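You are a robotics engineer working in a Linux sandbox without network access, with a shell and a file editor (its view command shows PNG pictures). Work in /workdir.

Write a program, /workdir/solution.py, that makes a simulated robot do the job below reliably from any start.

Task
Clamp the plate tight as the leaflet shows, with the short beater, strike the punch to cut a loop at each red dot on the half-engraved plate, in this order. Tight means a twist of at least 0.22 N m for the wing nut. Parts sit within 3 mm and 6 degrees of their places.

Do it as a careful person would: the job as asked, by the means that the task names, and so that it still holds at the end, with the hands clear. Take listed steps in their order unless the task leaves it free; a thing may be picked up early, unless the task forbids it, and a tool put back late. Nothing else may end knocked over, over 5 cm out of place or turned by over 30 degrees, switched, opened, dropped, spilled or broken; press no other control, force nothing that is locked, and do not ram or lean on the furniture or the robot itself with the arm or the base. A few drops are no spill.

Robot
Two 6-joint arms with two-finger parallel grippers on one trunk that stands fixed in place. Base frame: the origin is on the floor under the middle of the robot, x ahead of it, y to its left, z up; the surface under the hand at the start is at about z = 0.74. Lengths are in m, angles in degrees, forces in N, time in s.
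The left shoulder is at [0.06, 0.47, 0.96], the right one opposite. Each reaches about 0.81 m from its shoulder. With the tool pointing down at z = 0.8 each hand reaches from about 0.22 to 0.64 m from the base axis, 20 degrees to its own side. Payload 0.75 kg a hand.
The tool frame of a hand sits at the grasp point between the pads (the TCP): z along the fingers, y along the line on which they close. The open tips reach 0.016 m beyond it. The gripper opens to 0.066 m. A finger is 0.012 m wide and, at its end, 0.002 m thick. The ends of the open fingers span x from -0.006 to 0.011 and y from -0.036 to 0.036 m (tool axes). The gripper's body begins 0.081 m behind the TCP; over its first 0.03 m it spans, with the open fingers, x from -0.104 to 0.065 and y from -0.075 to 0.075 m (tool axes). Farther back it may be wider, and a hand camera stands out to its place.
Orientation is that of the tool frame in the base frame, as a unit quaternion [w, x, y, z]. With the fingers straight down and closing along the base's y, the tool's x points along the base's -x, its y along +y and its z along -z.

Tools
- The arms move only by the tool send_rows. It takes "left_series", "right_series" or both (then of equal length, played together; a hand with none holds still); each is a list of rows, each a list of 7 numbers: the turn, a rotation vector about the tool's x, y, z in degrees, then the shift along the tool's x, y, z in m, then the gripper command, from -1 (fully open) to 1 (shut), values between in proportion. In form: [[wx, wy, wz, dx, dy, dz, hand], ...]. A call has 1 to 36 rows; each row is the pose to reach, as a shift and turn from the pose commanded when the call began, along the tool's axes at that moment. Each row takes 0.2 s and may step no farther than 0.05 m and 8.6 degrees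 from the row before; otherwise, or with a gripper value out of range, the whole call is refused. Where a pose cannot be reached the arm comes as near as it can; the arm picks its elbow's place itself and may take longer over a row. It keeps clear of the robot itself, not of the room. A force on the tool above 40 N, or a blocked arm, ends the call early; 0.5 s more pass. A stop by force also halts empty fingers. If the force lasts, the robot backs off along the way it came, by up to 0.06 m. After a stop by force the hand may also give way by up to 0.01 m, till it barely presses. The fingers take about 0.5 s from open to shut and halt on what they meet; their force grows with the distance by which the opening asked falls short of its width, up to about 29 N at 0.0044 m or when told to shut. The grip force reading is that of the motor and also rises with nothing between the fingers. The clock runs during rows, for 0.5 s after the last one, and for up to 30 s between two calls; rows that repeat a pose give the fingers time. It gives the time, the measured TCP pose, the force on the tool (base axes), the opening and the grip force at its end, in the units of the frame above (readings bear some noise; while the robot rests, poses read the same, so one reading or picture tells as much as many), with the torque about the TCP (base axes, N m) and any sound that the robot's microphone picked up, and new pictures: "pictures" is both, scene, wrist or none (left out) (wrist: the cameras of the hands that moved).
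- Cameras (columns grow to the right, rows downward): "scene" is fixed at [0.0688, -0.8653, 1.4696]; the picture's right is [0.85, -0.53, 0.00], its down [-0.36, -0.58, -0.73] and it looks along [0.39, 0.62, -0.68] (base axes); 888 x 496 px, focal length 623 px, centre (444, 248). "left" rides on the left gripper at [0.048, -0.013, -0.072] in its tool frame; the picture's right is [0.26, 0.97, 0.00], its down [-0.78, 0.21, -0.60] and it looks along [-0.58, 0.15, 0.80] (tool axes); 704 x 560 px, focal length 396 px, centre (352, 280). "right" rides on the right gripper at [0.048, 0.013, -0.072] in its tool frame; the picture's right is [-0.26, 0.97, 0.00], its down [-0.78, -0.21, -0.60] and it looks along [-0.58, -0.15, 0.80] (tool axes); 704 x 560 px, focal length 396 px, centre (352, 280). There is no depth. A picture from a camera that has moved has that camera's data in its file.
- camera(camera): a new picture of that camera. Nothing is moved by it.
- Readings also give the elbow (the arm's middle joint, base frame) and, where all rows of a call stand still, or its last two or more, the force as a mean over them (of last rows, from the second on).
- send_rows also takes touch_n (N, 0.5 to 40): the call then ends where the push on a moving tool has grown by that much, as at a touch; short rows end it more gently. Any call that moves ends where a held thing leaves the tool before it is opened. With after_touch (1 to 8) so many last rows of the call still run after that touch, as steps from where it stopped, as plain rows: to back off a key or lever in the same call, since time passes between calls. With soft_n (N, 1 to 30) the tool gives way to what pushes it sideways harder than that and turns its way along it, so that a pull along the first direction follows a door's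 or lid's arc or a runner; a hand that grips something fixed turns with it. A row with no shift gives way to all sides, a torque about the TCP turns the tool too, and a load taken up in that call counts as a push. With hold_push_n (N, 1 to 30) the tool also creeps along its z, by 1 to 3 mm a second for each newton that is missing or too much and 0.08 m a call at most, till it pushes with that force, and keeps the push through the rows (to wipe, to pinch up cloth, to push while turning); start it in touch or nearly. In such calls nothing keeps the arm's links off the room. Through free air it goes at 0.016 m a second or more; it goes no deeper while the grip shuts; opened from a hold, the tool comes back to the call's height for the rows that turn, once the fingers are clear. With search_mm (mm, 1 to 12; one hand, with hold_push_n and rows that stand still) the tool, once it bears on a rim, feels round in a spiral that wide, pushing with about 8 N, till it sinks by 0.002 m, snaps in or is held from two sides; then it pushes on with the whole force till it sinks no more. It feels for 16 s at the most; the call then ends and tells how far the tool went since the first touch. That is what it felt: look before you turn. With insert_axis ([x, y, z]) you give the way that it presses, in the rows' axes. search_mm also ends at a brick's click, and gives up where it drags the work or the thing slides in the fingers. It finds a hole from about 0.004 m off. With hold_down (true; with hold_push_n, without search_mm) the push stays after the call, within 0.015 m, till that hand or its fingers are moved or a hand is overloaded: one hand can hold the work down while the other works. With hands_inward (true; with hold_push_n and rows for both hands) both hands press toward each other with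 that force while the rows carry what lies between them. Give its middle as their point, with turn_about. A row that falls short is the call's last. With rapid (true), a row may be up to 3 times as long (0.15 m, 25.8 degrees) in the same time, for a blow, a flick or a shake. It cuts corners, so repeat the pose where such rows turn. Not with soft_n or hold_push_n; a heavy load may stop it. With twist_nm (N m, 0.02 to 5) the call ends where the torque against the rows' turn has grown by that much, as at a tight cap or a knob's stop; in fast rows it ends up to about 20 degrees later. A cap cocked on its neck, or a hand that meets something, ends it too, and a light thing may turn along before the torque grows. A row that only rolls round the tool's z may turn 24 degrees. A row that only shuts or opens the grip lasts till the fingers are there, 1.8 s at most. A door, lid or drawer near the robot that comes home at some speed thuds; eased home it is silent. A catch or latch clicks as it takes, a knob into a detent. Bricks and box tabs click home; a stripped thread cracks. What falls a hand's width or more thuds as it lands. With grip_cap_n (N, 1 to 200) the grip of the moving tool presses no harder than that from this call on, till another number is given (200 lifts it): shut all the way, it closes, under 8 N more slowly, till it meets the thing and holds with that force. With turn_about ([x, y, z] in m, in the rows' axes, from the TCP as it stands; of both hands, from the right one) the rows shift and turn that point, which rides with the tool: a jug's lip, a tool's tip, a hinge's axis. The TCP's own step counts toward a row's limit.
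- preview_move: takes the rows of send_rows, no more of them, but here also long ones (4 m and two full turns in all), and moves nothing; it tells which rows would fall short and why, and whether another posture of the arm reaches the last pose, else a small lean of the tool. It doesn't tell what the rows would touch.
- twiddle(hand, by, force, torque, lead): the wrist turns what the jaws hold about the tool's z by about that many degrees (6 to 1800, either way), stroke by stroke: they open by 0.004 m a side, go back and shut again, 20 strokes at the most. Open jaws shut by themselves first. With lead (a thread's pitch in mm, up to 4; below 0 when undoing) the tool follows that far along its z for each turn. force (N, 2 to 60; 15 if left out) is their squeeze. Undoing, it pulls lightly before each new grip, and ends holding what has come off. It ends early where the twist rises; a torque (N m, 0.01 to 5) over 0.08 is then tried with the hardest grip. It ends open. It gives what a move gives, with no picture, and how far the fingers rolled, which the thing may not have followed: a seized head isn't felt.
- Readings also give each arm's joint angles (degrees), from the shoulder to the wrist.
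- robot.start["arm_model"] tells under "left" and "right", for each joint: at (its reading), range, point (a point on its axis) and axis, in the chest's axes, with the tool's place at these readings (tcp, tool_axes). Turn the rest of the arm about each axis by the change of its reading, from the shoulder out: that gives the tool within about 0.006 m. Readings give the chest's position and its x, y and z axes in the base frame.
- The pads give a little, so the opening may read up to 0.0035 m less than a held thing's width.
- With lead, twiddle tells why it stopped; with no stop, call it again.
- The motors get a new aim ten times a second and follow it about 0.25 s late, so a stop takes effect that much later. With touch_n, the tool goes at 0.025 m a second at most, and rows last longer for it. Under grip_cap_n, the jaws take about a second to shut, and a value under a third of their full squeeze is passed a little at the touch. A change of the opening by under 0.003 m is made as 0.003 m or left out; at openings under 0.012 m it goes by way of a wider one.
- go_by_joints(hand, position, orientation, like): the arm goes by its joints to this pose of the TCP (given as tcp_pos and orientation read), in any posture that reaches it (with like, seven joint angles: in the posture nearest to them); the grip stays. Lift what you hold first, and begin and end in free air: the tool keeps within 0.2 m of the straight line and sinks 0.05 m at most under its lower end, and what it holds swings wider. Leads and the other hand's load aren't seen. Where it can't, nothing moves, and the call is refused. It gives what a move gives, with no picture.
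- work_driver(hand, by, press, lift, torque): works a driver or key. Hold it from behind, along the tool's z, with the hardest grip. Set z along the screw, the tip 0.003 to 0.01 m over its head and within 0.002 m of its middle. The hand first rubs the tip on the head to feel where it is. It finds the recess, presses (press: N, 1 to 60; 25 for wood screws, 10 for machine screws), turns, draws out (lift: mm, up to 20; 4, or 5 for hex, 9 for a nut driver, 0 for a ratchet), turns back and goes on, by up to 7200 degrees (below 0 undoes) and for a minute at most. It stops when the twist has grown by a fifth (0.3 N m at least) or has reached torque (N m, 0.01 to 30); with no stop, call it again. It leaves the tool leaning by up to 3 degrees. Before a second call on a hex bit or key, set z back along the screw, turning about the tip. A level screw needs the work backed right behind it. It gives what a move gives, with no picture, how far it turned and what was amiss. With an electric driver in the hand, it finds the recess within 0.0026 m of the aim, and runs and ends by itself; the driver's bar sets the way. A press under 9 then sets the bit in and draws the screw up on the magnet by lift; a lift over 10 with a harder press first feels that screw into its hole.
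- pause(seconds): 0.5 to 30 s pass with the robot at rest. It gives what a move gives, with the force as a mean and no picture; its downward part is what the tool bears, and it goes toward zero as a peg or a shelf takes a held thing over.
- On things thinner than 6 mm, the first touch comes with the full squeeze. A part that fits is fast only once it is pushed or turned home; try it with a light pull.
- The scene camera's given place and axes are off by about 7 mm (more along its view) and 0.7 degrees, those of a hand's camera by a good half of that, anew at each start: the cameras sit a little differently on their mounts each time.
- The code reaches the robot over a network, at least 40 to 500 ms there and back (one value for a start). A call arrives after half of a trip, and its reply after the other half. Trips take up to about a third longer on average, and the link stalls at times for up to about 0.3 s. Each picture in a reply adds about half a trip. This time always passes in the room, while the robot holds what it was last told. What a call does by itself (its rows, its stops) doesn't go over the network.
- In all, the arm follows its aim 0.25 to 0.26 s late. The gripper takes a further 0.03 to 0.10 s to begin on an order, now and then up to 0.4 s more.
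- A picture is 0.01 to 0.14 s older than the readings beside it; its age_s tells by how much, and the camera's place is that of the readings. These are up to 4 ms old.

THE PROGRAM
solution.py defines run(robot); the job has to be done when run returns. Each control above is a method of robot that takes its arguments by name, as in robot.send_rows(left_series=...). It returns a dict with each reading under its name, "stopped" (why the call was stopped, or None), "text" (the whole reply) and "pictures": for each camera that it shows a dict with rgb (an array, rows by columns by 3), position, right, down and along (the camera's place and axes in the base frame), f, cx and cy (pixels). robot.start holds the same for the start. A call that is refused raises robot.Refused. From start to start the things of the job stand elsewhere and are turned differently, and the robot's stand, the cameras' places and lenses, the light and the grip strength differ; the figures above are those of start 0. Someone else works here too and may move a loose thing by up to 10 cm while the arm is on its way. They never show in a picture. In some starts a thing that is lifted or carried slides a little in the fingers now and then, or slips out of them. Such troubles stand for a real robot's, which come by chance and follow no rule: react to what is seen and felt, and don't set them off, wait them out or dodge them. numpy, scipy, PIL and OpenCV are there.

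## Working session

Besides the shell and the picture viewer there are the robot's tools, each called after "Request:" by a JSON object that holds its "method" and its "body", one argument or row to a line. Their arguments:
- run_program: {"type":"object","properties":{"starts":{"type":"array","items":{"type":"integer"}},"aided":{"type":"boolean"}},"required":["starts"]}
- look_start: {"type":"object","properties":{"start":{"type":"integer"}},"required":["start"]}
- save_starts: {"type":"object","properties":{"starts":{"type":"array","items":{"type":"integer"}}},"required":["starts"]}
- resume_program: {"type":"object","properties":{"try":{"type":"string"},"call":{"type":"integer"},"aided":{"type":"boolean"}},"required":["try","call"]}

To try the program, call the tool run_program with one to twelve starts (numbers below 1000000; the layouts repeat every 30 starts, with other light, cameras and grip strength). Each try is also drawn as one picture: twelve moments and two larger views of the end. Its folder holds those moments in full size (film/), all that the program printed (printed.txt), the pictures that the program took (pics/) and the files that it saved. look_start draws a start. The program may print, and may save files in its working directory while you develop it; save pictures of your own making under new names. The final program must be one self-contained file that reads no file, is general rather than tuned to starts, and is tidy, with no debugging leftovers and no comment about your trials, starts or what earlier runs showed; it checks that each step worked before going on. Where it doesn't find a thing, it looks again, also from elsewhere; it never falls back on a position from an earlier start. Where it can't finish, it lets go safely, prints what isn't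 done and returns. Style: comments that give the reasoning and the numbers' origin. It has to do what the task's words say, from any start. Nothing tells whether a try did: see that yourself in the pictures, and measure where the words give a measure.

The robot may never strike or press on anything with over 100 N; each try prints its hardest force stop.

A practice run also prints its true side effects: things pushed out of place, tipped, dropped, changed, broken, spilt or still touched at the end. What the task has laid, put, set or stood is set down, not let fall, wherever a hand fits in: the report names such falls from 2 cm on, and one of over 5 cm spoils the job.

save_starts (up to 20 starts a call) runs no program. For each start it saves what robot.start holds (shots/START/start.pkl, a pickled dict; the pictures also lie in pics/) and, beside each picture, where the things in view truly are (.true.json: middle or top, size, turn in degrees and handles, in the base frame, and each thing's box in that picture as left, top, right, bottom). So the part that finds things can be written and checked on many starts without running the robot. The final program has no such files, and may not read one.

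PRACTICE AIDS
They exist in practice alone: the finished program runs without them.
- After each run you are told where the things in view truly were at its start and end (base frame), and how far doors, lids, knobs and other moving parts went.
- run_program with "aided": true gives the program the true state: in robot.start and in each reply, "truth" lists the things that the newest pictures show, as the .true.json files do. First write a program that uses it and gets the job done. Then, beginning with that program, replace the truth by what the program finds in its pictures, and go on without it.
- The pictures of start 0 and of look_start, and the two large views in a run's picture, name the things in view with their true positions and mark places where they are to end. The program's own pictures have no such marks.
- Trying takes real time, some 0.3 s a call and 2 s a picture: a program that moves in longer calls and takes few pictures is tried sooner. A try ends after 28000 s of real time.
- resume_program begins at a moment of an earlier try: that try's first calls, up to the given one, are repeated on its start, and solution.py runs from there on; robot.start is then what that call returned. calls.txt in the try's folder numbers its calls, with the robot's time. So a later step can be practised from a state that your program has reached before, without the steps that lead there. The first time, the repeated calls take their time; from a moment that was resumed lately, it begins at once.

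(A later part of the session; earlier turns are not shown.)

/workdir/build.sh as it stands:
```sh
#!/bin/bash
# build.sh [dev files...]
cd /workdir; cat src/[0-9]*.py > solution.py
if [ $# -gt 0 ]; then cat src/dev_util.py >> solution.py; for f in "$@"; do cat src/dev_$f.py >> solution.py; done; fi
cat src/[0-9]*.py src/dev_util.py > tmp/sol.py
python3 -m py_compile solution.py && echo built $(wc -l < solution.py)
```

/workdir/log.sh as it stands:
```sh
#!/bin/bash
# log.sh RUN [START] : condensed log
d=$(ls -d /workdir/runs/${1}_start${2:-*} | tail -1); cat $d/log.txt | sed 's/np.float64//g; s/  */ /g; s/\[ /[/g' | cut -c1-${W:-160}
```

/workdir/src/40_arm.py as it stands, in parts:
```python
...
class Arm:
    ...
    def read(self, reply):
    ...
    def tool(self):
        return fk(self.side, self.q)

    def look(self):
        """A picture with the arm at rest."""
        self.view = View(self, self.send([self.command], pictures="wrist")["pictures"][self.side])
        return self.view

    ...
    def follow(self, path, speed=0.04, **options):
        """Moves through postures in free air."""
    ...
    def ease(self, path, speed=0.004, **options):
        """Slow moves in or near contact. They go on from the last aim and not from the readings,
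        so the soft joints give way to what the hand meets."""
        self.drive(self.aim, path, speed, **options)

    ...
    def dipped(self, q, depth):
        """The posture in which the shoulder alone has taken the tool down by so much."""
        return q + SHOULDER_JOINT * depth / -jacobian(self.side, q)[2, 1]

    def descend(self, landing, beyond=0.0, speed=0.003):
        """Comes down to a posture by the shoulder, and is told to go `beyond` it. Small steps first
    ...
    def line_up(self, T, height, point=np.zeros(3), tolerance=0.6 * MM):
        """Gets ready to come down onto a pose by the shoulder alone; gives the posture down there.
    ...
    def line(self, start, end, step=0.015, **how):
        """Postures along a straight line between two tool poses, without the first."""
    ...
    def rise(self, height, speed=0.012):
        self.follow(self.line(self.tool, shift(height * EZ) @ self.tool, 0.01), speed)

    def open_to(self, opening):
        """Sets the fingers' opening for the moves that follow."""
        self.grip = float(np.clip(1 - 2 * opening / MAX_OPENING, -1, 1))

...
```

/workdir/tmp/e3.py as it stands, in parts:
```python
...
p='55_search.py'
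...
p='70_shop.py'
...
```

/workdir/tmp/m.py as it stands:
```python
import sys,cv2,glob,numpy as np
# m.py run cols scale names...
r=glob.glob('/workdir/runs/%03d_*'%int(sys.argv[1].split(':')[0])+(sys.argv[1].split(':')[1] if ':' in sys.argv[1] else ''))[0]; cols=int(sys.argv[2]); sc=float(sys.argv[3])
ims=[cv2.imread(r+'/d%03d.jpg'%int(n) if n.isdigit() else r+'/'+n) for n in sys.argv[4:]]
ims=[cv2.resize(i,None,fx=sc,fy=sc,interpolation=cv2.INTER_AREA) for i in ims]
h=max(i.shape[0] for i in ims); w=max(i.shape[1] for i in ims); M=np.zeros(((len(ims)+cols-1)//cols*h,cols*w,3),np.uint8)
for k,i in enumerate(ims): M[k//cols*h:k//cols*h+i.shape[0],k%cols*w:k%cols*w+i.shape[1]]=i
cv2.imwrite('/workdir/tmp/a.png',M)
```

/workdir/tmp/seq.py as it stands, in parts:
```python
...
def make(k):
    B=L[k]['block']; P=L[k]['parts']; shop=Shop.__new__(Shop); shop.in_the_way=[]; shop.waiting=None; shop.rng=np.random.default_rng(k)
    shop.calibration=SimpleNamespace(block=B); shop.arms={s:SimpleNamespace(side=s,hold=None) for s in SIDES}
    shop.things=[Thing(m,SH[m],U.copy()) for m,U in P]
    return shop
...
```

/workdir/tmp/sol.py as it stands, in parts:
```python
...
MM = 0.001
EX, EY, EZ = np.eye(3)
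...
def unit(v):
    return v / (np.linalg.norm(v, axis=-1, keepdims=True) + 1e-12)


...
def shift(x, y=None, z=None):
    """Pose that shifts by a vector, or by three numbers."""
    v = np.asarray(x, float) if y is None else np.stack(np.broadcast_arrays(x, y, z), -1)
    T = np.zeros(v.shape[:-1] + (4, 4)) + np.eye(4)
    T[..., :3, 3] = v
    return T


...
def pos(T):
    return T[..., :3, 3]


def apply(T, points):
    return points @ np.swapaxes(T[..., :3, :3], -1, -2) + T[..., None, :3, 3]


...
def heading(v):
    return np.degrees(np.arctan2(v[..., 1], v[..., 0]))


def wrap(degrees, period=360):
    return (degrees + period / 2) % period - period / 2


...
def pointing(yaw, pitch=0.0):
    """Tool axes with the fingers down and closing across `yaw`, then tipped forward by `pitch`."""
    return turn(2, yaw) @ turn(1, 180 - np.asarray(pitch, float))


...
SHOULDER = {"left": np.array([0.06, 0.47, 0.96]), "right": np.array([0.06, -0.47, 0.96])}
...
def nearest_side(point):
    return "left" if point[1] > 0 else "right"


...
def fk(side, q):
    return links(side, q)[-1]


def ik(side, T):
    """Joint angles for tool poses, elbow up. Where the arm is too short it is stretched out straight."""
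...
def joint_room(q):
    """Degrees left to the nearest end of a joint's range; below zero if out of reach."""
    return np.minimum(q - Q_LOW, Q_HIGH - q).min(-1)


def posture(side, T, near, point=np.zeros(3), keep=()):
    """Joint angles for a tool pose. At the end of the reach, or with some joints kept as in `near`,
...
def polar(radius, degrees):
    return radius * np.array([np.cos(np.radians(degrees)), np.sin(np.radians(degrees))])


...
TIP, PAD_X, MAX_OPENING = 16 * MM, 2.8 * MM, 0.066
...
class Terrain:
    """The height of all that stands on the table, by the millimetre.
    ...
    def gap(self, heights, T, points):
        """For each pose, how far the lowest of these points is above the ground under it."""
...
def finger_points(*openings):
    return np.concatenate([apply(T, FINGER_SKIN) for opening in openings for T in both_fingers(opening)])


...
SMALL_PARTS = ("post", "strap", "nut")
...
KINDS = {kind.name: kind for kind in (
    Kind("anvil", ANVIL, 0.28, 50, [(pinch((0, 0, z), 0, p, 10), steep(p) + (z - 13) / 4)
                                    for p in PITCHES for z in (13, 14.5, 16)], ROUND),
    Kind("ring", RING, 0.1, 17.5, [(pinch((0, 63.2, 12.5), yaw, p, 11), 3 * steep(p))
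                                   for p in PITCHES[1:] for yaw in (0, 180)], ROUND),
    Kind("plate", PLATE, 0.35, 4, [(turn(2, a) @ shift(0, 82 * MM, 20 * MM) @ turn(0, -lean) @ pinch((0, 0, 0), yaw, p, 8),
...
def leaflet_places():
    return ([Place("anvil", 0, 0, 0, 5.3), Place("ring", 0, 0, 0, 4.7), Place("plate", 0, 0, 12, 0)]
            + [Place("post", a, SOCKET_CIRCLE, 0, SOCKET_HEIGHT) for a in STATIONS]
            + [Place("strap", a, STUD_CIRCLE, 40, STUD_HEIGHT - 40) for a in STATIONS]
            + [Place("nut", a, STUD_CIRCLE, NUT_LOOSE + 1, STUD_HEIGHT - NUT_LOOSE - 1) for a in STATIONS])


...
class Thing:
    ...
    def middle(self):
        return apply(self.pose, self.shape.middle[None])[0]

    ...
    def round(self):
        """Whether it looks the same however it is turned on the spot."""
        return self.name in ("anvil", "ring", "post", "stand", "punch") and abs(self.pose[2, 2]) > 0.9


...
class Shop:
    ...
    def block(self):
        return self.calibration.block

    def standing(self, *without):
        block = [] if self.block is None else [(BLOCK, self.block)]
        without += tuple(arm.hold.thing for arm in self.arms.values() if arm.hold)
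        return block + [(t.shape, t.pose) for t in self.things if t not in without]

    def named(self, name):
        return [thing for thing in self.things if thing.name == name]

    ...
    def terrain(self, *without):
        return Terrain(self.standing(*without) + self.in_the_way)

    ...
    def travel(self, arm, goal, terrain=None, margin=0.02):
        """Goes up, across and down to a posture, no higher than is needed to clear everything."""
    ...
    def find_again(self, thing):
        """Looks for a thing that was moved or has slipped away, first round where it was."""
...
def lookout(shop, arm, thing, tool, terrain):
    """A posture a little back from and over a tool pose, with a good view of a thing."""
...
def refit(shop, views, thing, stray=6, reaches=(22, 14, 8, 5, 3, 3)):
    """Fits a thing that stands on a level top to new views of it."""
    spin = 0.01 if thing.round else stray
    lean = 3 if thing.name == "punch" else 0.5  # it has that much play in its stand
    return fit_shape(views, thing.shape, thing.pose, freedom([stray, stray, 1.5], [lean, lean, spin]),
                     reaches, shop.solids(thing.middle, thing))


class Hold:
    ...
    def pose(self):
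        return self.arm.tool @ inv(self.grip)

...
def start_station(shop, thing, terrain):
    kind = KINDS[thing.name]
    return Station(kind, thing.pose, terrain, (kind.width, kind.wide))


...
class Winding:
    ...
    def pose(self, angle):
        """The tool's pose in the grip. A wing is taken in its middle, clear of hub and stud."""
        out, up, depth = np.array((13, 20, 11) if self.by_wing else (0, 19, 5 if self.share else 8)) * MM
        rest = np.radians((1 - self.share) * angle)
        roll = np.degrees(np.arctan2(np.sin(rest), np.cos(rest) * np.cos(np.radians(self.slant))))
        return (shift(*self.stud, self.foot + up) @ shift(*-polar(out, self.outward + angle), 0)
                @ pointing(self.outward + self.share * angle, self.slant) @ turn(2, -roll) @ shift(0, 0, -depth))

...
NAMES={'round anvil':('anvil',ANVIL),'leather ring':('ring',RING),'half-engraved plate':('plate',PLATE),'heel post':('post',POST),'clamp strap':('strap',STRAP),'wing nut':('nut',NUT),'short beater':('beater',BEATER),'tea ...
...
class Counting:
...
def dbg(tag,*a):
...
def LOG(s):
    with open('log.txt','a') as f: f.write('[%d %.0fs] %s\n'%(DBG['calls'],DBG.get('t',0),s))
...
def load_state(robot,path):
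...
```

```bash
cd /workdir; ./build.sh r >/dev/null; cd tmp; cat > far.py <<'EOF'
from seq import *
for k in range(30):
    shop=make(k); places=leaflet_places()
    clamp=[(KINDS[p.name].shape, shop.block@p.pose) for p in places]
    for t in shop.things:
        if t.name in SMALL_PARTS and (t.middle[0]>.55 or abs(t.middle[1])<.2):
            a=start_station(shop,t,shop.terrain(t)).least
            if a>=3.5:
                d=t.middle-pos(shop.block); s=nearest_side(t.middle); r=t.middle-SHOULDER[s]
                print(k,t.name,(t.middle*1e3).round(),'least %.1f'%a,'from block %.0f at %.0f'%(np.hypot(*d[:2])*1e3-151,heading(d)),'reach %.0f at %.0f'%(np.hypot(*r[:2])*1e3,heading(r)),'x-axis rel out %.0f'%wrap(heading(t.pose[:3,0])-heading(r),180),'z rel %.0f'%wrap(heading(t.pose[:3,2])-heading(r)),flush=True)
EOF
time python3 far.py
```

```text
0 strap [ 640. -111.  746.] least inf from block 45 at -15 reach 682 at 32 x-axis rel out 55 z rel -32
0 strap [ 637. -264.  746.] least inf from block 124 at -47 reach 613 at 20 x-axis rel out -87 z rel -20
3 nut [ 723. -477.  747.] least inf from block 273 at -59 reach 663 at -1 x-axis rel out -60 z rel 30
3 nut [ 684. -164.  747.] least inf from block 33 at -16 reach 695 at 26 x-axis rel out 50 z rel 140
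8 strap [ 651. -105.  746.] least inf from block 55 at -44 reach 695 at 32 x-axis rel out -21 z rel -32
13 nut [631. -44. 747.] least inf from block 44 at -27 reach 712 at 37 x-axis rel out -81 z rel 9
14 strap [ 749. -333.  746.] least inf from block 251 at -53 reach 702 at 11 x-axis rel out -67 z rel -11
15 strap [ 641. -110.  746.] least inf from block 48 at -47 reach 683 at 32 x-axis rel out -11 z rel -32
15 strap [ 744. -266.  746.] least 4.5 from block 234 at -52 reach 714 at 17 x-axis rel out -23 z rel -17
16 nut [ 649. -228.  747.] least inf from block 70 at -48 reach 637 at 22 x-axis rel out 14 z rel 104
18 nut [ 703. -265.  747.] least inf from block 208 at -46 reach 675 at 18 x-axis rel out -41 z rel -131
19 nut [ 620. -220.  747.] least inf from block 41 at -54 reach 613 at 24 x-axis rel out -64 z rel -154
23 nut [ 683. -151.  747.] least inf from block 112 at -47 reach 700 at 27 x-axis rel out 49 z rel -41
24 nut [ 688. -365.  747.] least inf from block 290 at -66 reach 637 at 9 x-axis rel out -89 z rel 1
24 nut [ 649. -116.  747.] least inf from block 58 at -47 reach 687 at 31 x-axis rel out -85 z rel 5
26 nut [ 755. -262.  747.] least inf from block 241 at -51 reach 725 at 17 x-axis rel out 48 z rel -42
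27 post [645. -14. 760.] least 3.9 from block 46 at -15 reach 742 at 38 x-axis rel out -45 z rel -38
28 nut [ 656. -261.  747.] least inf from block 169 at -52 reach 632 at 19 x-axis rel out -72 z rel 18
29 nut [ 742. -369.  747.] least inf from block 240 at -52 reach 689 at 8 x-axis rel out 83 z rel -7
29 nut [ 654. -253.  747.] least inf from block 95 at -52 reach 632 at 20 x-axis rel out 54 z rel -36
real	0m57.869s
user	0m49.367s
sys	0m8.484s
```

```bash
cd /workdir; cat > src/dev_p.py <<'EOF'

import traceback
def true_thing(shop,arm,thing):
    best=None
    for t in arm.reply.get('truth',[]):
        if NAMES.get(t['name'],[0])[0]==thing.name:
            d=np.linalg.norm(np.array(t['centre'])-thing.middle)
            if best is None or d<best[0]: best=(d,t)
    return best[1]
def drag_test(shop,thing,arm,local,opening,pitch,dyaw,length,over):
    terrain=shop.terrain()
    out=heading(thing.middle-SHOULDER[arm.side])
    spot=apply(thing.pose,np.array([local])*MM)[0]
    corner=np.array([PAD_X+5*MM,0,16*MM])
    best=None
    for p in (pitch,pitch+5,pitch+10):
      for sgn in (1,):
        R=pointing(out+dyaw,p)
        tips=apply(R,np.array([[PAD_X+5*MM,0,16*MM],[PAD_X-5*MM,0,16*MM]])); c=tips[np.argmin(tips[:,2])]
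        T=shift(spot-c)@R
        exact=Terrain(shop.standing(),0)
        g=exact.gap(exact.tight,T[None],finger_points(opening))[0]
        T=shift(-g*EZ)@T
        if best is None and joint_room(ik(arm.side,T))>0: best=T; LOG('pitch %d lifted by %.1f'%(p,-g*1e3))
    if best is None: LOG('no reach'); return
    T=best
    arm.open_to(MAX_OPENING)
    shop.travel(arm,lookout(shop,arm,thing,T,terrain),terrain)
    view=arm.look(); fit=refit(shop,[view],thing); dbg('take',thing,view,fit)
    t0=true_thing(shop,arm,thing)
    T=shift(pos(fit.pose)-pos(thing.pose))@T; thing.pose=fit.pose
    arm.open_to(opening)
    above=shift(.03*EZ)@T; hover=arm.dipped(posture(arm.side,T,arm.q),-9*MM)
    arm.follow(arm.line(arm.tool,above)+arm.line(above,fk(arm.side,hover)),.012)
    arm.descend(arm.line_up(T,9*MM,tolerance=1.2*MM),over*MM)
    dbg('pressed',(pos(arm.tool)-pos(T))*1e3,arm.force,arm.look())
    pull=np.append(-polar(length*MM,out),0)
    start=fk(arm.side,arm.aim)
    for k in range(1,4):
        arm.ease([posture(arm.side,shift(pull*k/3)@start,arm.aim)],.004)
        dbg('drag',(pos(arm.tool)-pos(T))*1e3,arm.force)
    dbg('dragged',arm.look())
    arm.rise(.04); arm.open_to(MAX_OPENING)
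    v=arm.look(); t1=true_thing(shop,arm,thing)
    d=(np.array(t1['centre'])-t0['centre'])*1e3
    dbg('RESULT',local,opening,'along %.0f side %.0f'%(d@unit(pull),np.cross(unit(pull),d)[2]),'yaw %s->%s tilt %s'%(t0['yaw'],t1['yaw'],t1['tilt']),v)
    thing.pose=shift(d*MM)@thing.pose
    shop.find_again(thing)
def run(robot):
    try:
        robot=Counting(robot); shop=load_state(robot,'/workdir/runs/058_start116/state_cal.pkl')
        for a in shop.arms.values(): a.read(robot.start)
        nut=max(shop.named('nut'),key=lambda t:t.middle[0]); arm=shop.arms['right']
        for local,opening,over in (((13,0,15),0,5),((0,0,5),0,5),((-13,0,15),0,5),((0,0,5),.01,5),((0,0,15),.02,5),((13,0,15),0,8)):
            drag_test(shop,nut,arm,local,opening,45,0,30,over)
    except Exception: LOG(traceback.format_exc()); raise
EOF
./build.sh p
```

```text
built 2917
```

Request:
{"method": "resume_program", "body": {
  "try": "runs/058_start116",
  "call": 48,
  "aided": true
}}

```text
start 116: the program ran to its end; ended at 297 s after 89 calls; force stops 0; side effects: none; picture: runs/059_start116/film.png
truly, at the start (base frame, m): round anvil middle [0.421, 0.453, 0.749], turned 86.0 degrees; leather ring middle [0.606, 0.258, 0.749], turned -86.0 degrees; half-engraved plate middle [0.401, 0.26, 0.754], turned 11.0 degrees; heel post middle [0.419, -0.131, 0.76], turned 154.0 degrees; clamp strap middle [0.498, -0.184, 0.746], turned -134.0 degrees; heel post middle [0.651, -0.228, 0.76], turned 49.0 degrees; clamp strap middle [0.508, -0.342, 0.746], turned 137.0 degrees; heel post middle [0.644, -0.084, 0.76], turned -64.0 degrees; clamp strap middle [0.68, -0.286, 0.746], turned -172.0 degrees; wing nut middle [0.365, -0.139, 0.747], turned 74.0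 degrees; wing nut middle [0.755, -0.261, 0.747], turned 65.0 degrees; wing nut middle [0.32, -0.03, 0.747], turned -70.0 degrees; short beater middle [0.563, -0.441, 0.762], turned 12.0 degrees
truly, at the end (base frame, m): round anvil middle [0.421, 0.453, 0.749], turned 86.0 degrees; leather ring middle [0.606, 0.258, 0.749], turned -86.0 degrees; half-engraved plate middle [0.401, 0.26, 0.754], turned 11.0 degrees; heel post middle [0.419, -0.131, 0.76], turned 154.0 degrees; clamp strap middle [0.498, -0.184, 0.746], turned -134.0 degrees; heel post middle [0.651, -0.228, 0.76], turned 49.0 degrees; clamp strap middle [0.508, -0.342, 0.746], turned 137.0 degrees; heel post middle [0.644, -0.084, 0.76], turned -64.0 degrees; clamp strap middle [0.657, -0.291, 0.746], turned -174.0 degrees; wing nut middle [0.365, -0.139, 0.747], turned 74.0 degrees; wing nut middle [0.717, -0.275, 0.747], turned 99.0 degrees; wing nut middle [0.32, -0.03, 0.747], turned -70.0 degrees; short beater middle [0.563, -0.441, 0.762], turned 12.0 degrees; leaflet middle [0.83, 0.009, 0.873], turned -80.0 degrees; teal punch middle [0.687, 0.408, 0.806], turned -125.0 degrees
```

```bash
cd /workdir; W=190 ./log.sh 059 | grep -v "line_up\|descend"; python3 tmp/m.py 59 4 0.55 2 3 6 7 10 11 14 15
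```

```text
[48 112s] pitch 50 lifted by 7.5
[51 124s] take nut m0.78/120 [-1.2 -0.3 2.7] #1
[56 131s] pressed [0.16 -2.38 -3.19] [-11.2 -4. 4.8] #2
[57 133s] drag [-9.88 -5.59 -2.92] [16.4 6.8 -4.2]
[58 135s] drag [-19.36 -6.5 -3.17] [11.4 3.9 -4.8]
[59 136s] drag [-30.65 -8.77 -3.43] [13.4 5.4 -4. ]
[60 137s] dragged #3
[62 141s] RESULT (13, 0, 15) 0 along 29 side 3 yaw 65.0->75.0 tilt 110 #4
[66 150s] find nut 0 [(0.99)] [716.77 -269.66 752.54] [0. 0.94 -0.34]
[66 150s] pitch 45 lifted by 10.3
[68 160s] take nut m0.91/74 [-0.9 -0.5 1.6] #5
[75 170s] pressed [0.98 -0.07 -2.36] [-7.5 -2. 3.4] #6
[76 171s] drag [-8.3 -3.83 -1.41] [12.7 4.6 -4.2]
[77 173s] drag [-17.87 -5.74 -3.01] [11.3 2.9 -5.9]
[78 175s] drag [-27.84 -8.57 -3.33] [11.7 4.8 -5.5]
[79 176s] dragged #7
[81 179s] RESULT (0, 0, 5) 0 along -1 side -1 yaw 75.0->77.0 tilt 110 #8
[85 188s] find nut 0 [(1.0)] [717.69 -269.71 752.62] [0. 0.94 -0.34]
[85 188s] pitch 45 lifted by 2.8
[87 198s] take nut m0.73/77 [-0.7 -0.9 1.7] #9
[93 206s] pressed [0.67 -0.35 -1.03] [-11. -2.4 5.2] #10
[94 208s] drag [-10.36 -5.38 -2.01] [12.6 4. -4.2]
[95 210s] drag [-19.63 -7.12 -1.34] [12.8 3.9 -2.8]
[96 211s] drag [-28.15 -9.16 -1.04] [11.8 3.1 -3.1]
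[97 212s] dragged #11
[99 216s] RESULT (-13, 0, 15) 0 along 1 side -0 yaw 77.0->77.0 tilt 110 #12
[103 225s] find nut 0 [(1.0)] [716.86 -269.32 752.15] [-0. 0.94 -0.34]
[103 225s] pitch 45 lifted by 7.8
[105 234s] take nut m0.88/75 [-0.7 -0.5 1.9] #13
[109 240s] pressed [1.45 -0.45 -0.48] [-8.1 -3. 3.5] #14
[110 242s] drag [-11.27 -4.55 -4.25] [12.8 5.1 -4.6]
[111 244s] drag [-20.2 -6.63 -3.6 ] [12.6 5.3 -3.8]
[112 245s] drag [-29.14 -8.14 -2.88] [11. 3. -4.6]
[113 246s] dragged #15
[115 250s] RESULT (0, 0, 5) 0.01 along -1 side -1 yaw 77.0->78.0 tilt 110 #16
[119 259s] find nut 0 [(1.0)] [717.77 -269.25 752.76] [0. 0.94 -0.34]
[119 259s] pitch 45 lifted by 8.5
[121 270s] take nut m0.87/77 [-0.5 -0.5 1.6] #17
[126 277s] pressed [1.19 -1.04 -1.75] [-10.1 -4.1 3.8] #18
[127 279s] drag [-10.88 -1.43 -3.67] [13.2 5.3 -4.9]
[128 280s] drag [-20.6 -5.34 -2.71] [12.7 4.8 -3.5]
[129 282s] drag [-30.71 -7.8 -5.88] [12.8 4.4 -5.7]
[130 283s] dragged #19
[132 287s] RESULT (0, 0, 15) 0.02 along 13 side 1 yaw 78.0->99.0 tilt 110 #20
[133 290s] ADRIFT right 0.044 [0.18 -0.72 -2.55 -0.1 1.16 0.18] [19. 47. 26. -1. 92. 2.]
[135 293s] anchor [0.03 -0.02 -0.5 -0.02 0.31 -0. ]
[137 297s] find nut 0 [(1.0)] [706.27 -277.38 751.49] [0. 0.94 -0.34]
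[137 297s] no reach
```

View /workdir/tmp/a.png

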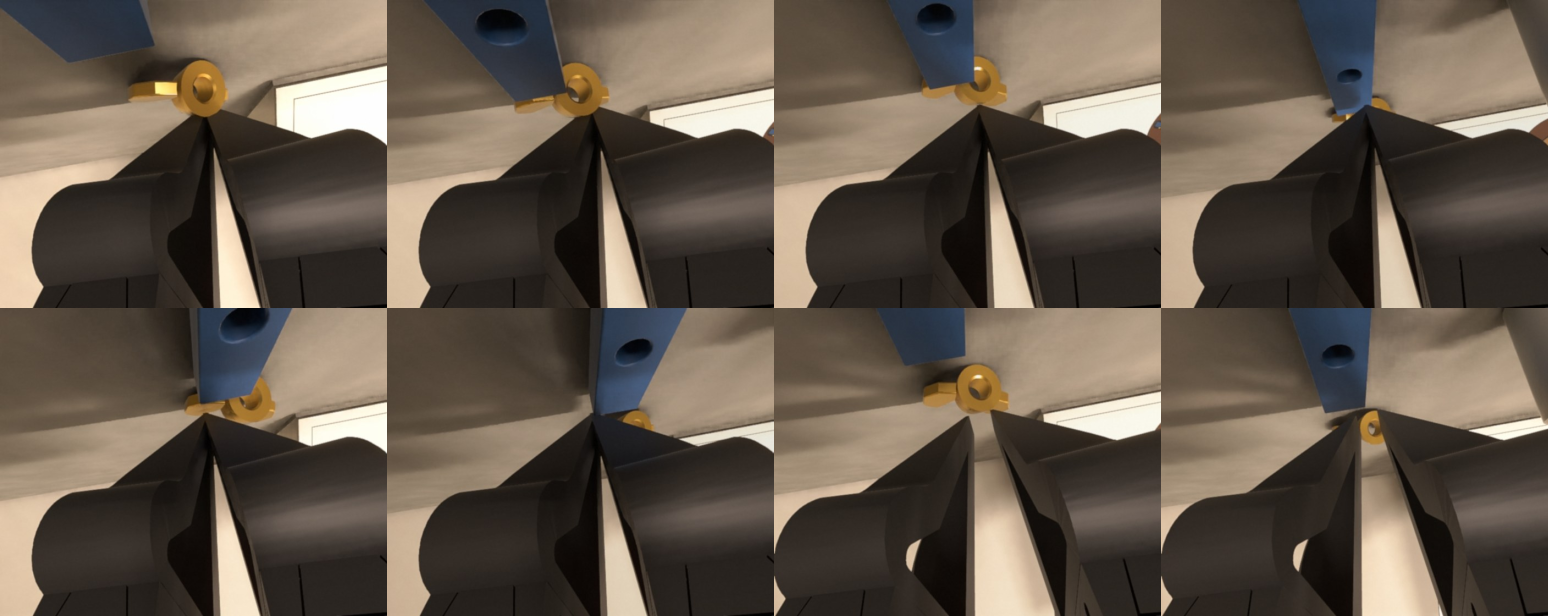

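```bash
cd /workdir; python3 - <<'EOF'
s=open('src/dev_p.py').read()
s=s.replace("""    arm.descend(arm.line_up(T,9*MM,tolerance=1.2*MM),over*MM)
""","""    arm.descend(arm.line_up(T,9*MM,tolerance=1.2*MM))
    for k in range(6):
        z=arm.tool[2,3]; arm.ease([arm.dipped(arm.aim,4*MM)],.003)
        if z-arm.tool[2,3]<1.5*MM: break
    arm.ease([arm.dipped(arm.aim,over*MM)],.003)
""")
s=s.replace("058_start116","058_start93").replace("nut=max(shop.named('nut'),key=lambda t:t.middle[0])","nut=min(shop.named('nut'),key=lambda t:t.middle[1])")
s=s.replace("""        for local,opening,over in (((13,0,15),0,5),((0,0,5),0,5),((-13,0,15),0,5),((0,0,5),.01,5),((0,0,15),.02,5),((13,0,15),0,8)):
            drag_test(shop,nut,arm,local,opening,45,0,30,over)""","""        for local,opening,over in (((13,0,15),0,6),((0,0,5),0,6),((-13,0,15),0,6),((0,0,5),.01,6),((0,0,15),.02,6),((0,0,20),0,6)):
            drag_test(shop,nut,arm,local,opening,45,0,25,over)""")
open('src/dev_p.py','w').write(s)
EOF
./build.sh p
```

```text
built 2921
```

Request:
{"method": "resume_program", "body": {
  "try": "runs/058_start93",
  "call": 78,
  "aided": true
}}

```text
start 93: the program ran to its end; ended at 198 s after 0 calls; force stops 0; side effects: none; picture: runs/060_start93/film.png
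truly, at the start (base frame, m): round anvil middle [0.435, 0.3, 0.749], turned -37.0 degrees; leather ring middle [0.567, 0.141, 0.749], turned 84.0 degrees; half-engraved plate middle [0.373, 0.155, 0.754], turned -179.0 degrees; heel post middle [0.495, -0.354, 0.76], turned 177.0 degrees; clamp strap middle [0.621, -0.314, 0.746], turned -20.0 degrees; heel post middle [0.454, -0.556, 0.76], turned -47.0 degrees; clamp strap middle [0.345, -0.325, 0.746], turned -19.0 degrees; heel post middle [0.556, -0.345, 0.76], turned 172.0 degrees; clamp strap middle [0.332, -0.219, 0.746], turned 50.0 degrees; wing nut middle [0.723, -0.477, 0.747], turned 119.0 degrees; wing nut middle [0.569, -0.605, 0.747], turned 134.0 degrees; wing nut middle [0.684, -0.164, 0.747], turned -104.0 degrees; short beater middle [0.496, -0.446, 0.762], turned 3.0 degrees; teal punch middle [0.552, 0.286, 0.806], turned -107.0 degrees
truly, at the end (base frame, m): round anvil middle [0.435, 0.3, 0.749], turned -37.0 degrees; leather ring middle [0.567, 0.141, 0.749], turned 84.0 degrees; half-engraved plate middle [0.373, 0.155, 0.754], turned -179.0 degrees; heel post middle [0.495, -0.354, 0.76], turned 177.0 degrees; clamp strap middle [0.621, -0.314, 0.746], turned -20.0 degrees; heel post middle [0.454, -0.556, 0.76], turned -47.0 degrees; clamp strap middle [0.345, -0.325, 0.746], turned -19.0 degrees; heel post middle [0.556, -0.345, 0.76], turned 172.0 degrees; clamp strap middle [0.332, -0.219, 0.746], turned 50.0 degrees; wing nut middle [0.723, -0.477, 0.747], turned 119.0 degrees; wing nut middle [0.569, -0.605, 0.747], turned 134.0 degrees; wing nut middle [0.684, -0.164, 0.747], turned -104.0 degrees; short beater middle [0.496, -0.446, 0.762], turned 3.0 degrees; teal punch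 middle [0.552, 0.286, 0.806], turned -107.0 degrees; punch stand middle [0.554, 0.288, 0.761], turned -107.0 degrees; leaflet middle [0.84, -0.132, 0.873], turned -88.0 degrees
```

```bash
cd /workdir; sed -i "s/nut=min(shop.named('nut'),key=lambda t:t.middle\[1\])/nut=max(shop.named('nut'),key=lambda t:t.middle[0])/; s/for p in (pitch,pitch+5,pitch+10):/for p in (pitch,pitch-5,pitch-10,pitch-15,pitch-20,pitch+5,pitch+10):/; s/joint_room(ik(arm.side,T))>0/joint_room(ik(arm.side,T))>-.5/" src/dev_p.py; ./build.sh p; W=190 ./log.sh 060
```

```text
built 2921
[78 198s] no reach
[78 198s] no reach
[78 198s] no reach
[78 198s] no reach
[78 198s] no reach
[78 198s] no reach
```

Request:
{"method": "resume_program", "body": {
  "try": "runs/058_start93",
  "call": 78,
  "aided": true
}}

```text
start 93: the program ran to its end; ended at 426 s after 122 calls; force stops 0; side effects: none; picture: runs/061_start93/film.png
truly, at the start (base frame, m): round anvil middle [0.435, 0.3, 0.749], turned -37.0 degrees; leather ring middle [0.567, 0.141, 0.749], turned 84.0 degrees; half-engraved plate middle [0.373, 0.155, 0.754], turned -179.0 degrees; heel post middle [0.495, -0.354, 0.76], turned 177.0 degrees; clamp strap middle [0.621, -0.314, 0.746], turned -20.0 degrees; heel post middle [0.454, -0.556, 0.76], turned -47.0 degrees; clamp strap middle [0.345, -0.325, 0.746], turned -19.0 degrees; heel post middle [0.556, -0.345, 0.76], turned 172.0 degrees; clamp strap middle [0.332, -0.219, 0.746], turned 50.0 degrees; wing nut middle [0.723, -0.477, 0.747], turned 119.0 degrees; wing nut middle [0.569, -0.605, 0.747], turned 134.0 degrees; wing nut middle [0.684, -0.164, 0.747], turned -104.0 degrees; short beater middle [0.496, -0.446, 0.762], turned 3.0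 degrees; teal punch middle [0.552, 0.286, 0.806], turned -107.0 degrees
truly, at the end (base frame, m): round anvil middle [0.435, 0.3, 0.749], turned -37.0 degrees; leather ring middle [0.567, 0.141, 0.749], turned 84.0 degrees; half-engraved plate middle [0.373, 0.155, 0.754], turned -179.0 degrees; heel post middle [0.495, -0.354, 0.76], turned 177.0 degrees; clamp strap middle [0.621, -0.314, 0.746], turned -20.0 degrees; heel post middle [0.454, -0.556, 0.76], turned -47.0 degrees; clamp strap middle [0.345, -0.325, 0.746], turned -19.0 degrees; heel post middle [0.556, -0.345, 0.76], turned 172.0 degrees; wing nut middle [0.685, -0.485, 0.747], turned 75.0 degrees; wing nut middle [0.569, -0.605, 0.747], turned 134.0 degrees; wing nut middle [0.684, -0.164, 0.747], turned -104.0 degrees; short beater middle [0.472, -0.443, 0.762], turned 1.0 degrees; teal punch middle [0.552, 0.286, 0.806], turned -107.0 degrees; leaflet middle [0.84, -0.132, 0.873], turned -88.0 degrees; punch stand middle [0.554, 0.288, 0.761], turned -107.0 degrees
```

```bash
cd /workdir; W=190 ./log.sh 061 | grep -v "line_up\|descend\|find"; python3 tmp/m.py 61 4 0.55 2 3 6 7 10 11 14 15 18 19 22 23
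```

```text
[78 198s] pitch 40 lifted by 2.6
[80 207s] take nut m1.00/83 [-0.1 0.4 1. ] #1
[86 214s] pressed [1.74 -0.9 -1.22] [-6.3 0.4 5.8] #2
[87 216s] drag [-6.74 -0.06 -1.03] [12.6 0.5 -1.5]
[88 217s] drag [-15.22 -0.09 -2.32] [10.2 2. -2.7]
[89 219s] drag [-24.64 -0.29 -4.24] [11.4 -1.2 -1.5]
[90 220s] dragged #3
[92 223s] RESULT (13, 0, 15) 0 along 1 side 1 yaw 119.0->122.0 tilt 110 #4
[96 231s] pitch 40 lifted by 10.2
[98 242s] take nut m1.00/94 [-0.4 0.4 0.8] #5
[106 252s] pressed [1.01 0.28 -3.3 ] [-7.4 0.1 5.8] #6
[107 253s] drag [-8.32 1.7 -1.96] [9.8 0.4 0.1]
[108 255s] drag [-17.09 2.14 -3.91] [6.9 0.4 -0.3]
[109 256s] drag [-29.24 0.67 -14.94] [9.4 0.9 -5.7]
[110 257s] dragged #7
[112 260s] RESULT (0, 0, 5) 0 along 20 side 5 yaw 122.0->75.0 tilt 0 #8
[116 269s] pitch 40 lifted by 10.4
[118 278s] take nut m1.00/131 [-0.5 0.3 1. ] #9
[126 288s] pressed [-1.72 0.26 -8.05] [-4. 0.9 2.2] #10
[127 290s] drag [-11.73 0.13 -11.39] [10.4 -0.1 -5. ]
[128 291s] drag [-20.34 1.04 -11.08] [4.6 0.3 -5.5]
[129 292s] drag [-27.5 1.14 -9.77] [9.1 0.2 -4.8]
[130 293s] dragged #11
[132 296s] RESULT (-13, 0, 15) 0 along 0 side -0 yaw 75.0->75.0 tilt 0 #12
[136 305s] pitch 35 lifted by 10.2
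[138 318s] take nut m0.99/124 [-0.1 0.7 1.1] #13
[148 330s] pressed [-2.46 0.35 -4.71] [-10.2 0. 7.1] #14
[149 332s] drag [-11.65 -0.55 -10.24] [10.8 -0.1 -4.8]
[150 333s] drag [-20.03 -0.61 -10.95] [10.9 -0.2 -5.6]
[151 335s] drag [-28.49 -0.69 -10.09] [10.3 0.4 -3.7]
[152 336s] dragged #15
[154 339s] RESULT (0, 0, 5) 0.01 along -3 side 2 yaw 75.0->78.0 tilt 0 #16
[158 347s] pitch 40 lifted by 9.7
[160 359s] take nut m0.99/130 [-0.2 0.6 1. ] #17
[167 368s] pressed [3.06 3.79 -0.35] [-5.2 1.4 7.8] #18
[168 370s] drag [-5.64 5.16 -0.27] [8.6 0.9 0.5]
[169 371s] drag [-15.33 5.89 -2.95] [7.2 1. -0.3]
[170 373s] drag [-28.42 4.49 -13.51] [9.6 0.5 -5.2]
[171 373s] dragged #19
[173 376s] RESULT (0, 0, 15) 0.02 along 21 side 1 yaw 78.0->75.0 tilt 110 #20
[177 385s] pitch 35 lifted by 5.9
[179 397s] take nut m0.96/123 [0.4 -0.1 0.2] #21
[190 410s] pressed [-0.93 0.98 -10.28] [-8.8 1.1 11.4] #22
[191 412s] drag [-8.39 1.61 -10.16] [13.4 0.1 -0.1]
[192 413s] drag [-16.88 1.29 -10.01] [12.2 0.2 1. ]
[193 414s] drag [-25.97 0.84 -9.92] [12.2 1.1 0.2]
[194 415s] dragged #23
[196 418s] RESULT (0, 0, 20) 0 along -1 side -0 yaw 75.0->75.0 tilt 110 #24
```

View /workdir/tmp/a.png

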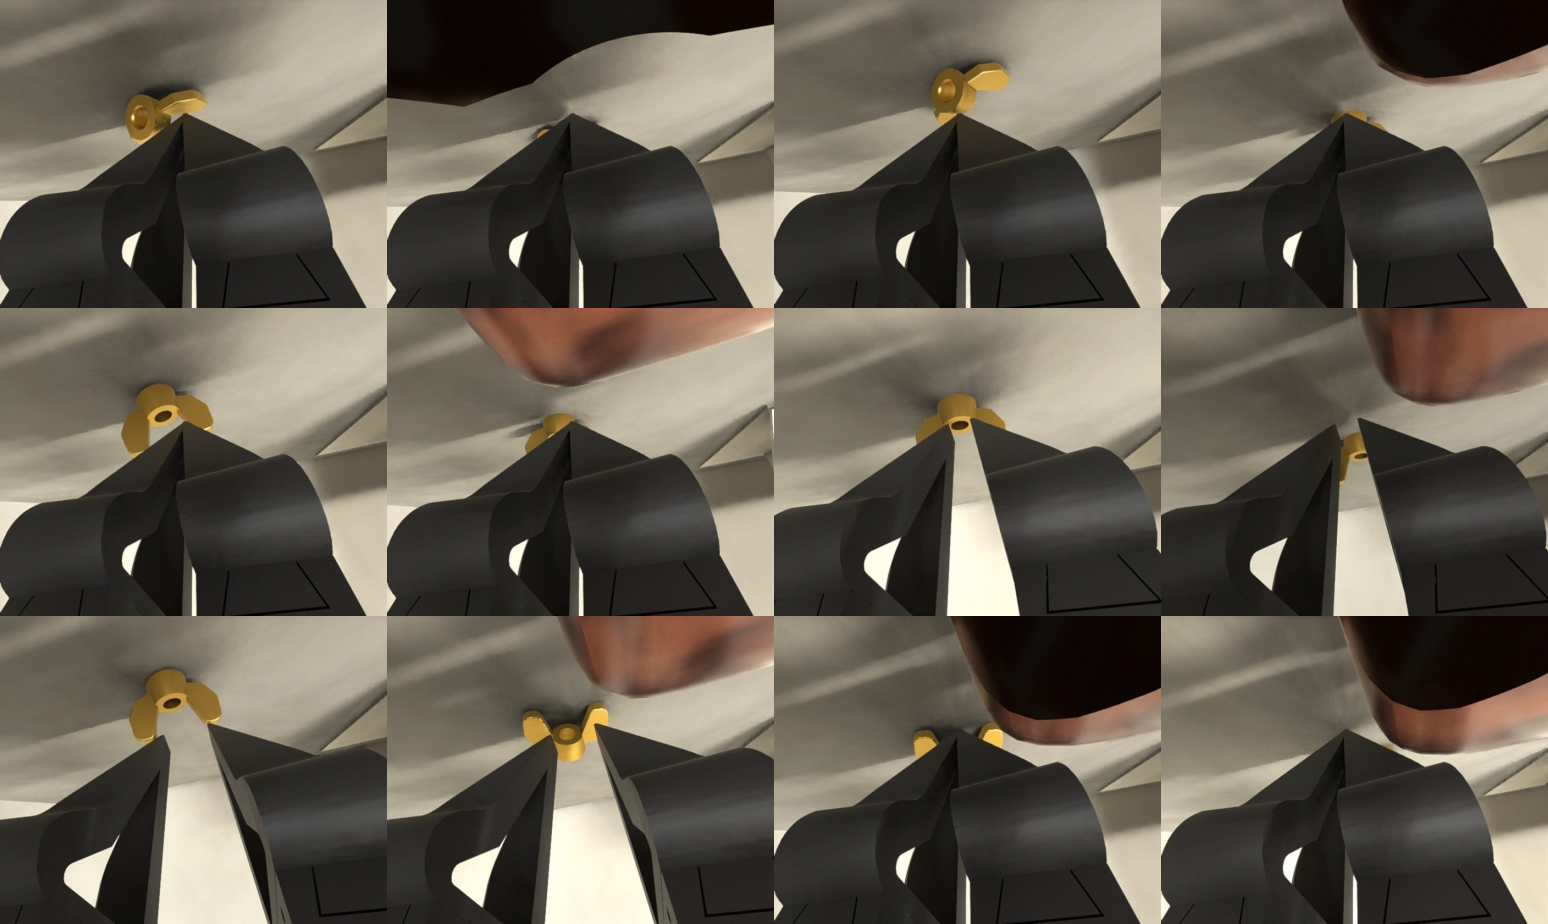

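```bash
cd /workdir; for d in runs/0[45]*; do [ -f $d/log.txt ] && awk -v d=$(basename $d) '/ fetch /{f=$0; sub(/.*fetch /,"",f)} / at \[/{g=$NF} / width /{if(f!=""){print d, f, "gap", g, "width", $NF; f=""}}' $d/log.txt; done | sed 's/  */ /g' | cut -c1-140
```

```text
044_start104 strap right 5.648 [ 0.75 -0.33 0.74] [ 0.36 -0.16 0.74] gap 1.63] width 0.0176
044_start107 nut right 0.6485 [ 0.34 -0.27 0.75] [ 0.37 -0.32 0.75] gap -0.48] width 0.0408
044_start113 nut right 3.47 [ 0.67 -0.15 0.75] [ 0.46 -0.34 0.75] gap -0.71] width 0.038
044_start113 nut right 0.8464 [ 0.56 -0.34 0.75] [ 0.51 -0.27 0.75] gap -0.26] width 0.0391
044_start116 nut right 4.857 [ 0.75 -0.26 0.75] [ 0.44 -0.25 0.75] gap 3.08] width 0
044_start116 strap right 0.3091 [ 0.44 -0.32 0.74] [ 0.49 -0.33 0.74] gap -0.43] width 0.0175
044_start90 strap right 2.345 [ 0.63 -0.26 0.74] [ 0.5 -0.48 0.74] gap -0.92] width 0.0177
044_start93 nut right 2.732 [ 0.71 -0.49 0.75] [ 0.36 -0.27 0.75] gap 0.96] width 0.0028
044_start93 nut right 3.997 [ 0.75 -0.49 0.75] [ 0.43 -0.33 0.75] gap 0.78] width 0.0358
044_start93 ring left 1.46 [0.57 0.14 0.74] [0.56 0.43 0.74] gap -0.37] width 0
044_start93 ring left 1.497 [0.57 0.14 0.74] [0.56 0.44 0.74] gap -0.33] width 0
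044_start93 ring left 1.457 [0.57 0.14 0.74] [0.43 0.35 0.74] gap -0.09] width 0
044_start93 ring left 1.425 [0.57 0.14 0.74] [0.47 0.38 0.74] gap 1.65] width 0
044_start93 ring left 1.384 [0.57 0.14 0.74] [0.44 0.33 0.74] gap 0.99] width 0
044_start93 ring left 1.404 [0.57 0.14 0.74] [0.55 0.42 0.74] gap -1.35] width 0
044_start93 ring left 1.401 [0.57 0.14 0.74] [0.54 0.41 0.74] gap -0.56] width 0
044_start93 ring left 1.48 [0.57 0.14 0.74] [0.52 0.42 0.74] gap 0.12] width 0
044_start93 ring left 1.477 [0.57 0.14 0.74] [0.52 0.4 0.74] gap -1.73] width 0
044_start93 ring left 1.436 [0.57 0.14 0.74] [0.47 0.38 0.74] gap 0.47] width 0
044_start93 ring left 1.416 [0.57 0.14 0.74] [0.54 0.42 0.74] gap 0.98] width 0
044_start93 ring left 1.435 [0.57 0.14 0.74] [0.53 0.42 0.74] gap -0.75] width 0
044_start93 ring left 1.468 [0.57 0.14 0.74] [0.44 0.35 0.74] gap -0.77] width 0
044_start93 ring left 1.468 [0.57 0.14 0.74] [0.52 0.41 0.74] gap -1.26] width 0
044_start98 strap right 4.71 [ 0.65 -0.11 0.74] [ 0.52 -0.3 0.74] gap 0.64] width 0.0175
044_start98 strap right 1.961 [ 0.61 -0.17 0.74] [ 0.43 -0.19 0.74] gap 1.26] width 0.0175
044_start98 nut right 2.41 [ 0.68 -0.24 0.75] [ 0.5 -0.25 0.75] gap -1.43] width 0.0389
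058_start103 nut False right 7.877 [ 0.63 -0.05 0.75] [ 0.53 -0.32 0.75] gap 5.6679845 width 0
058_start105 strap True right 4.64 [ 0.64 -0.12 0.74] [ 0.49 -0.2 0.74] gap 0.0019669533 width 0.0173
058_start105 strap False right 4.3 [ 0.74 -0.27 0.74] [ 0.39 -0.23 0.74] gap -0.4901886 width 0.0176
058_start116 nut False right 4.858 [ 0.75 -0.26 0.75] [ 0.44 -0.25 0.75] gap 3.9547086 width 0
058_start116 nut False right 6.078 [ 0.76 -0.26 0.75] [ 0.43 -0.25 0.75] gap 3.823638 width 0
058_start116 strap True right 2.131 [ 0.68 -0.29 0.74] [ 0.45 -0.37 0.74] gap 2.0466447 width 0.0175
058_start117 post True right 4.994 [ 0.64 -0.02 0.74] [ 0.32 -0.1 0.74] gap 14.781893 width 0.0164
058_start90 strap False right 2.34 [ 0.63 -0.26 0.74] [ 0.5 -0.48 0.74] gap 3.9277077 width 0.0177
058_start90 strap False right 7.088 [ 0.64 -0.11 0.74] [ 0.32 -0.38 0.74] gap 3.0437708 width 0.0173
058_start93 nut False right 2.715 [ 0.71 -0.49 0.75] [ 0.36 -0.27 0.75] gap 3.0815601 width 0.0182
058_start93 nut False right 5.574 [ 0.7 -0.17 0.75] [ 0.45 -0.33 0.75] gap 6.2344074 width 0
058_start93 post False right 0.7062 [ 0.58 -0.38 0.75] [ 0.47 -0.37 0.75] gap 3.7224293 width 0.0165
058_start95 nut True right 2.133 [ 0.35 -0.29 0.75] [ 0.47 -0.44 0.75] gap 3.6085248 width 0.0406
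058_start95 post True right 3.447 [ 0.65 -0.12 0.74] [ 0.52 -0.37 0.74] gap 8.83931 width 0.0165
```

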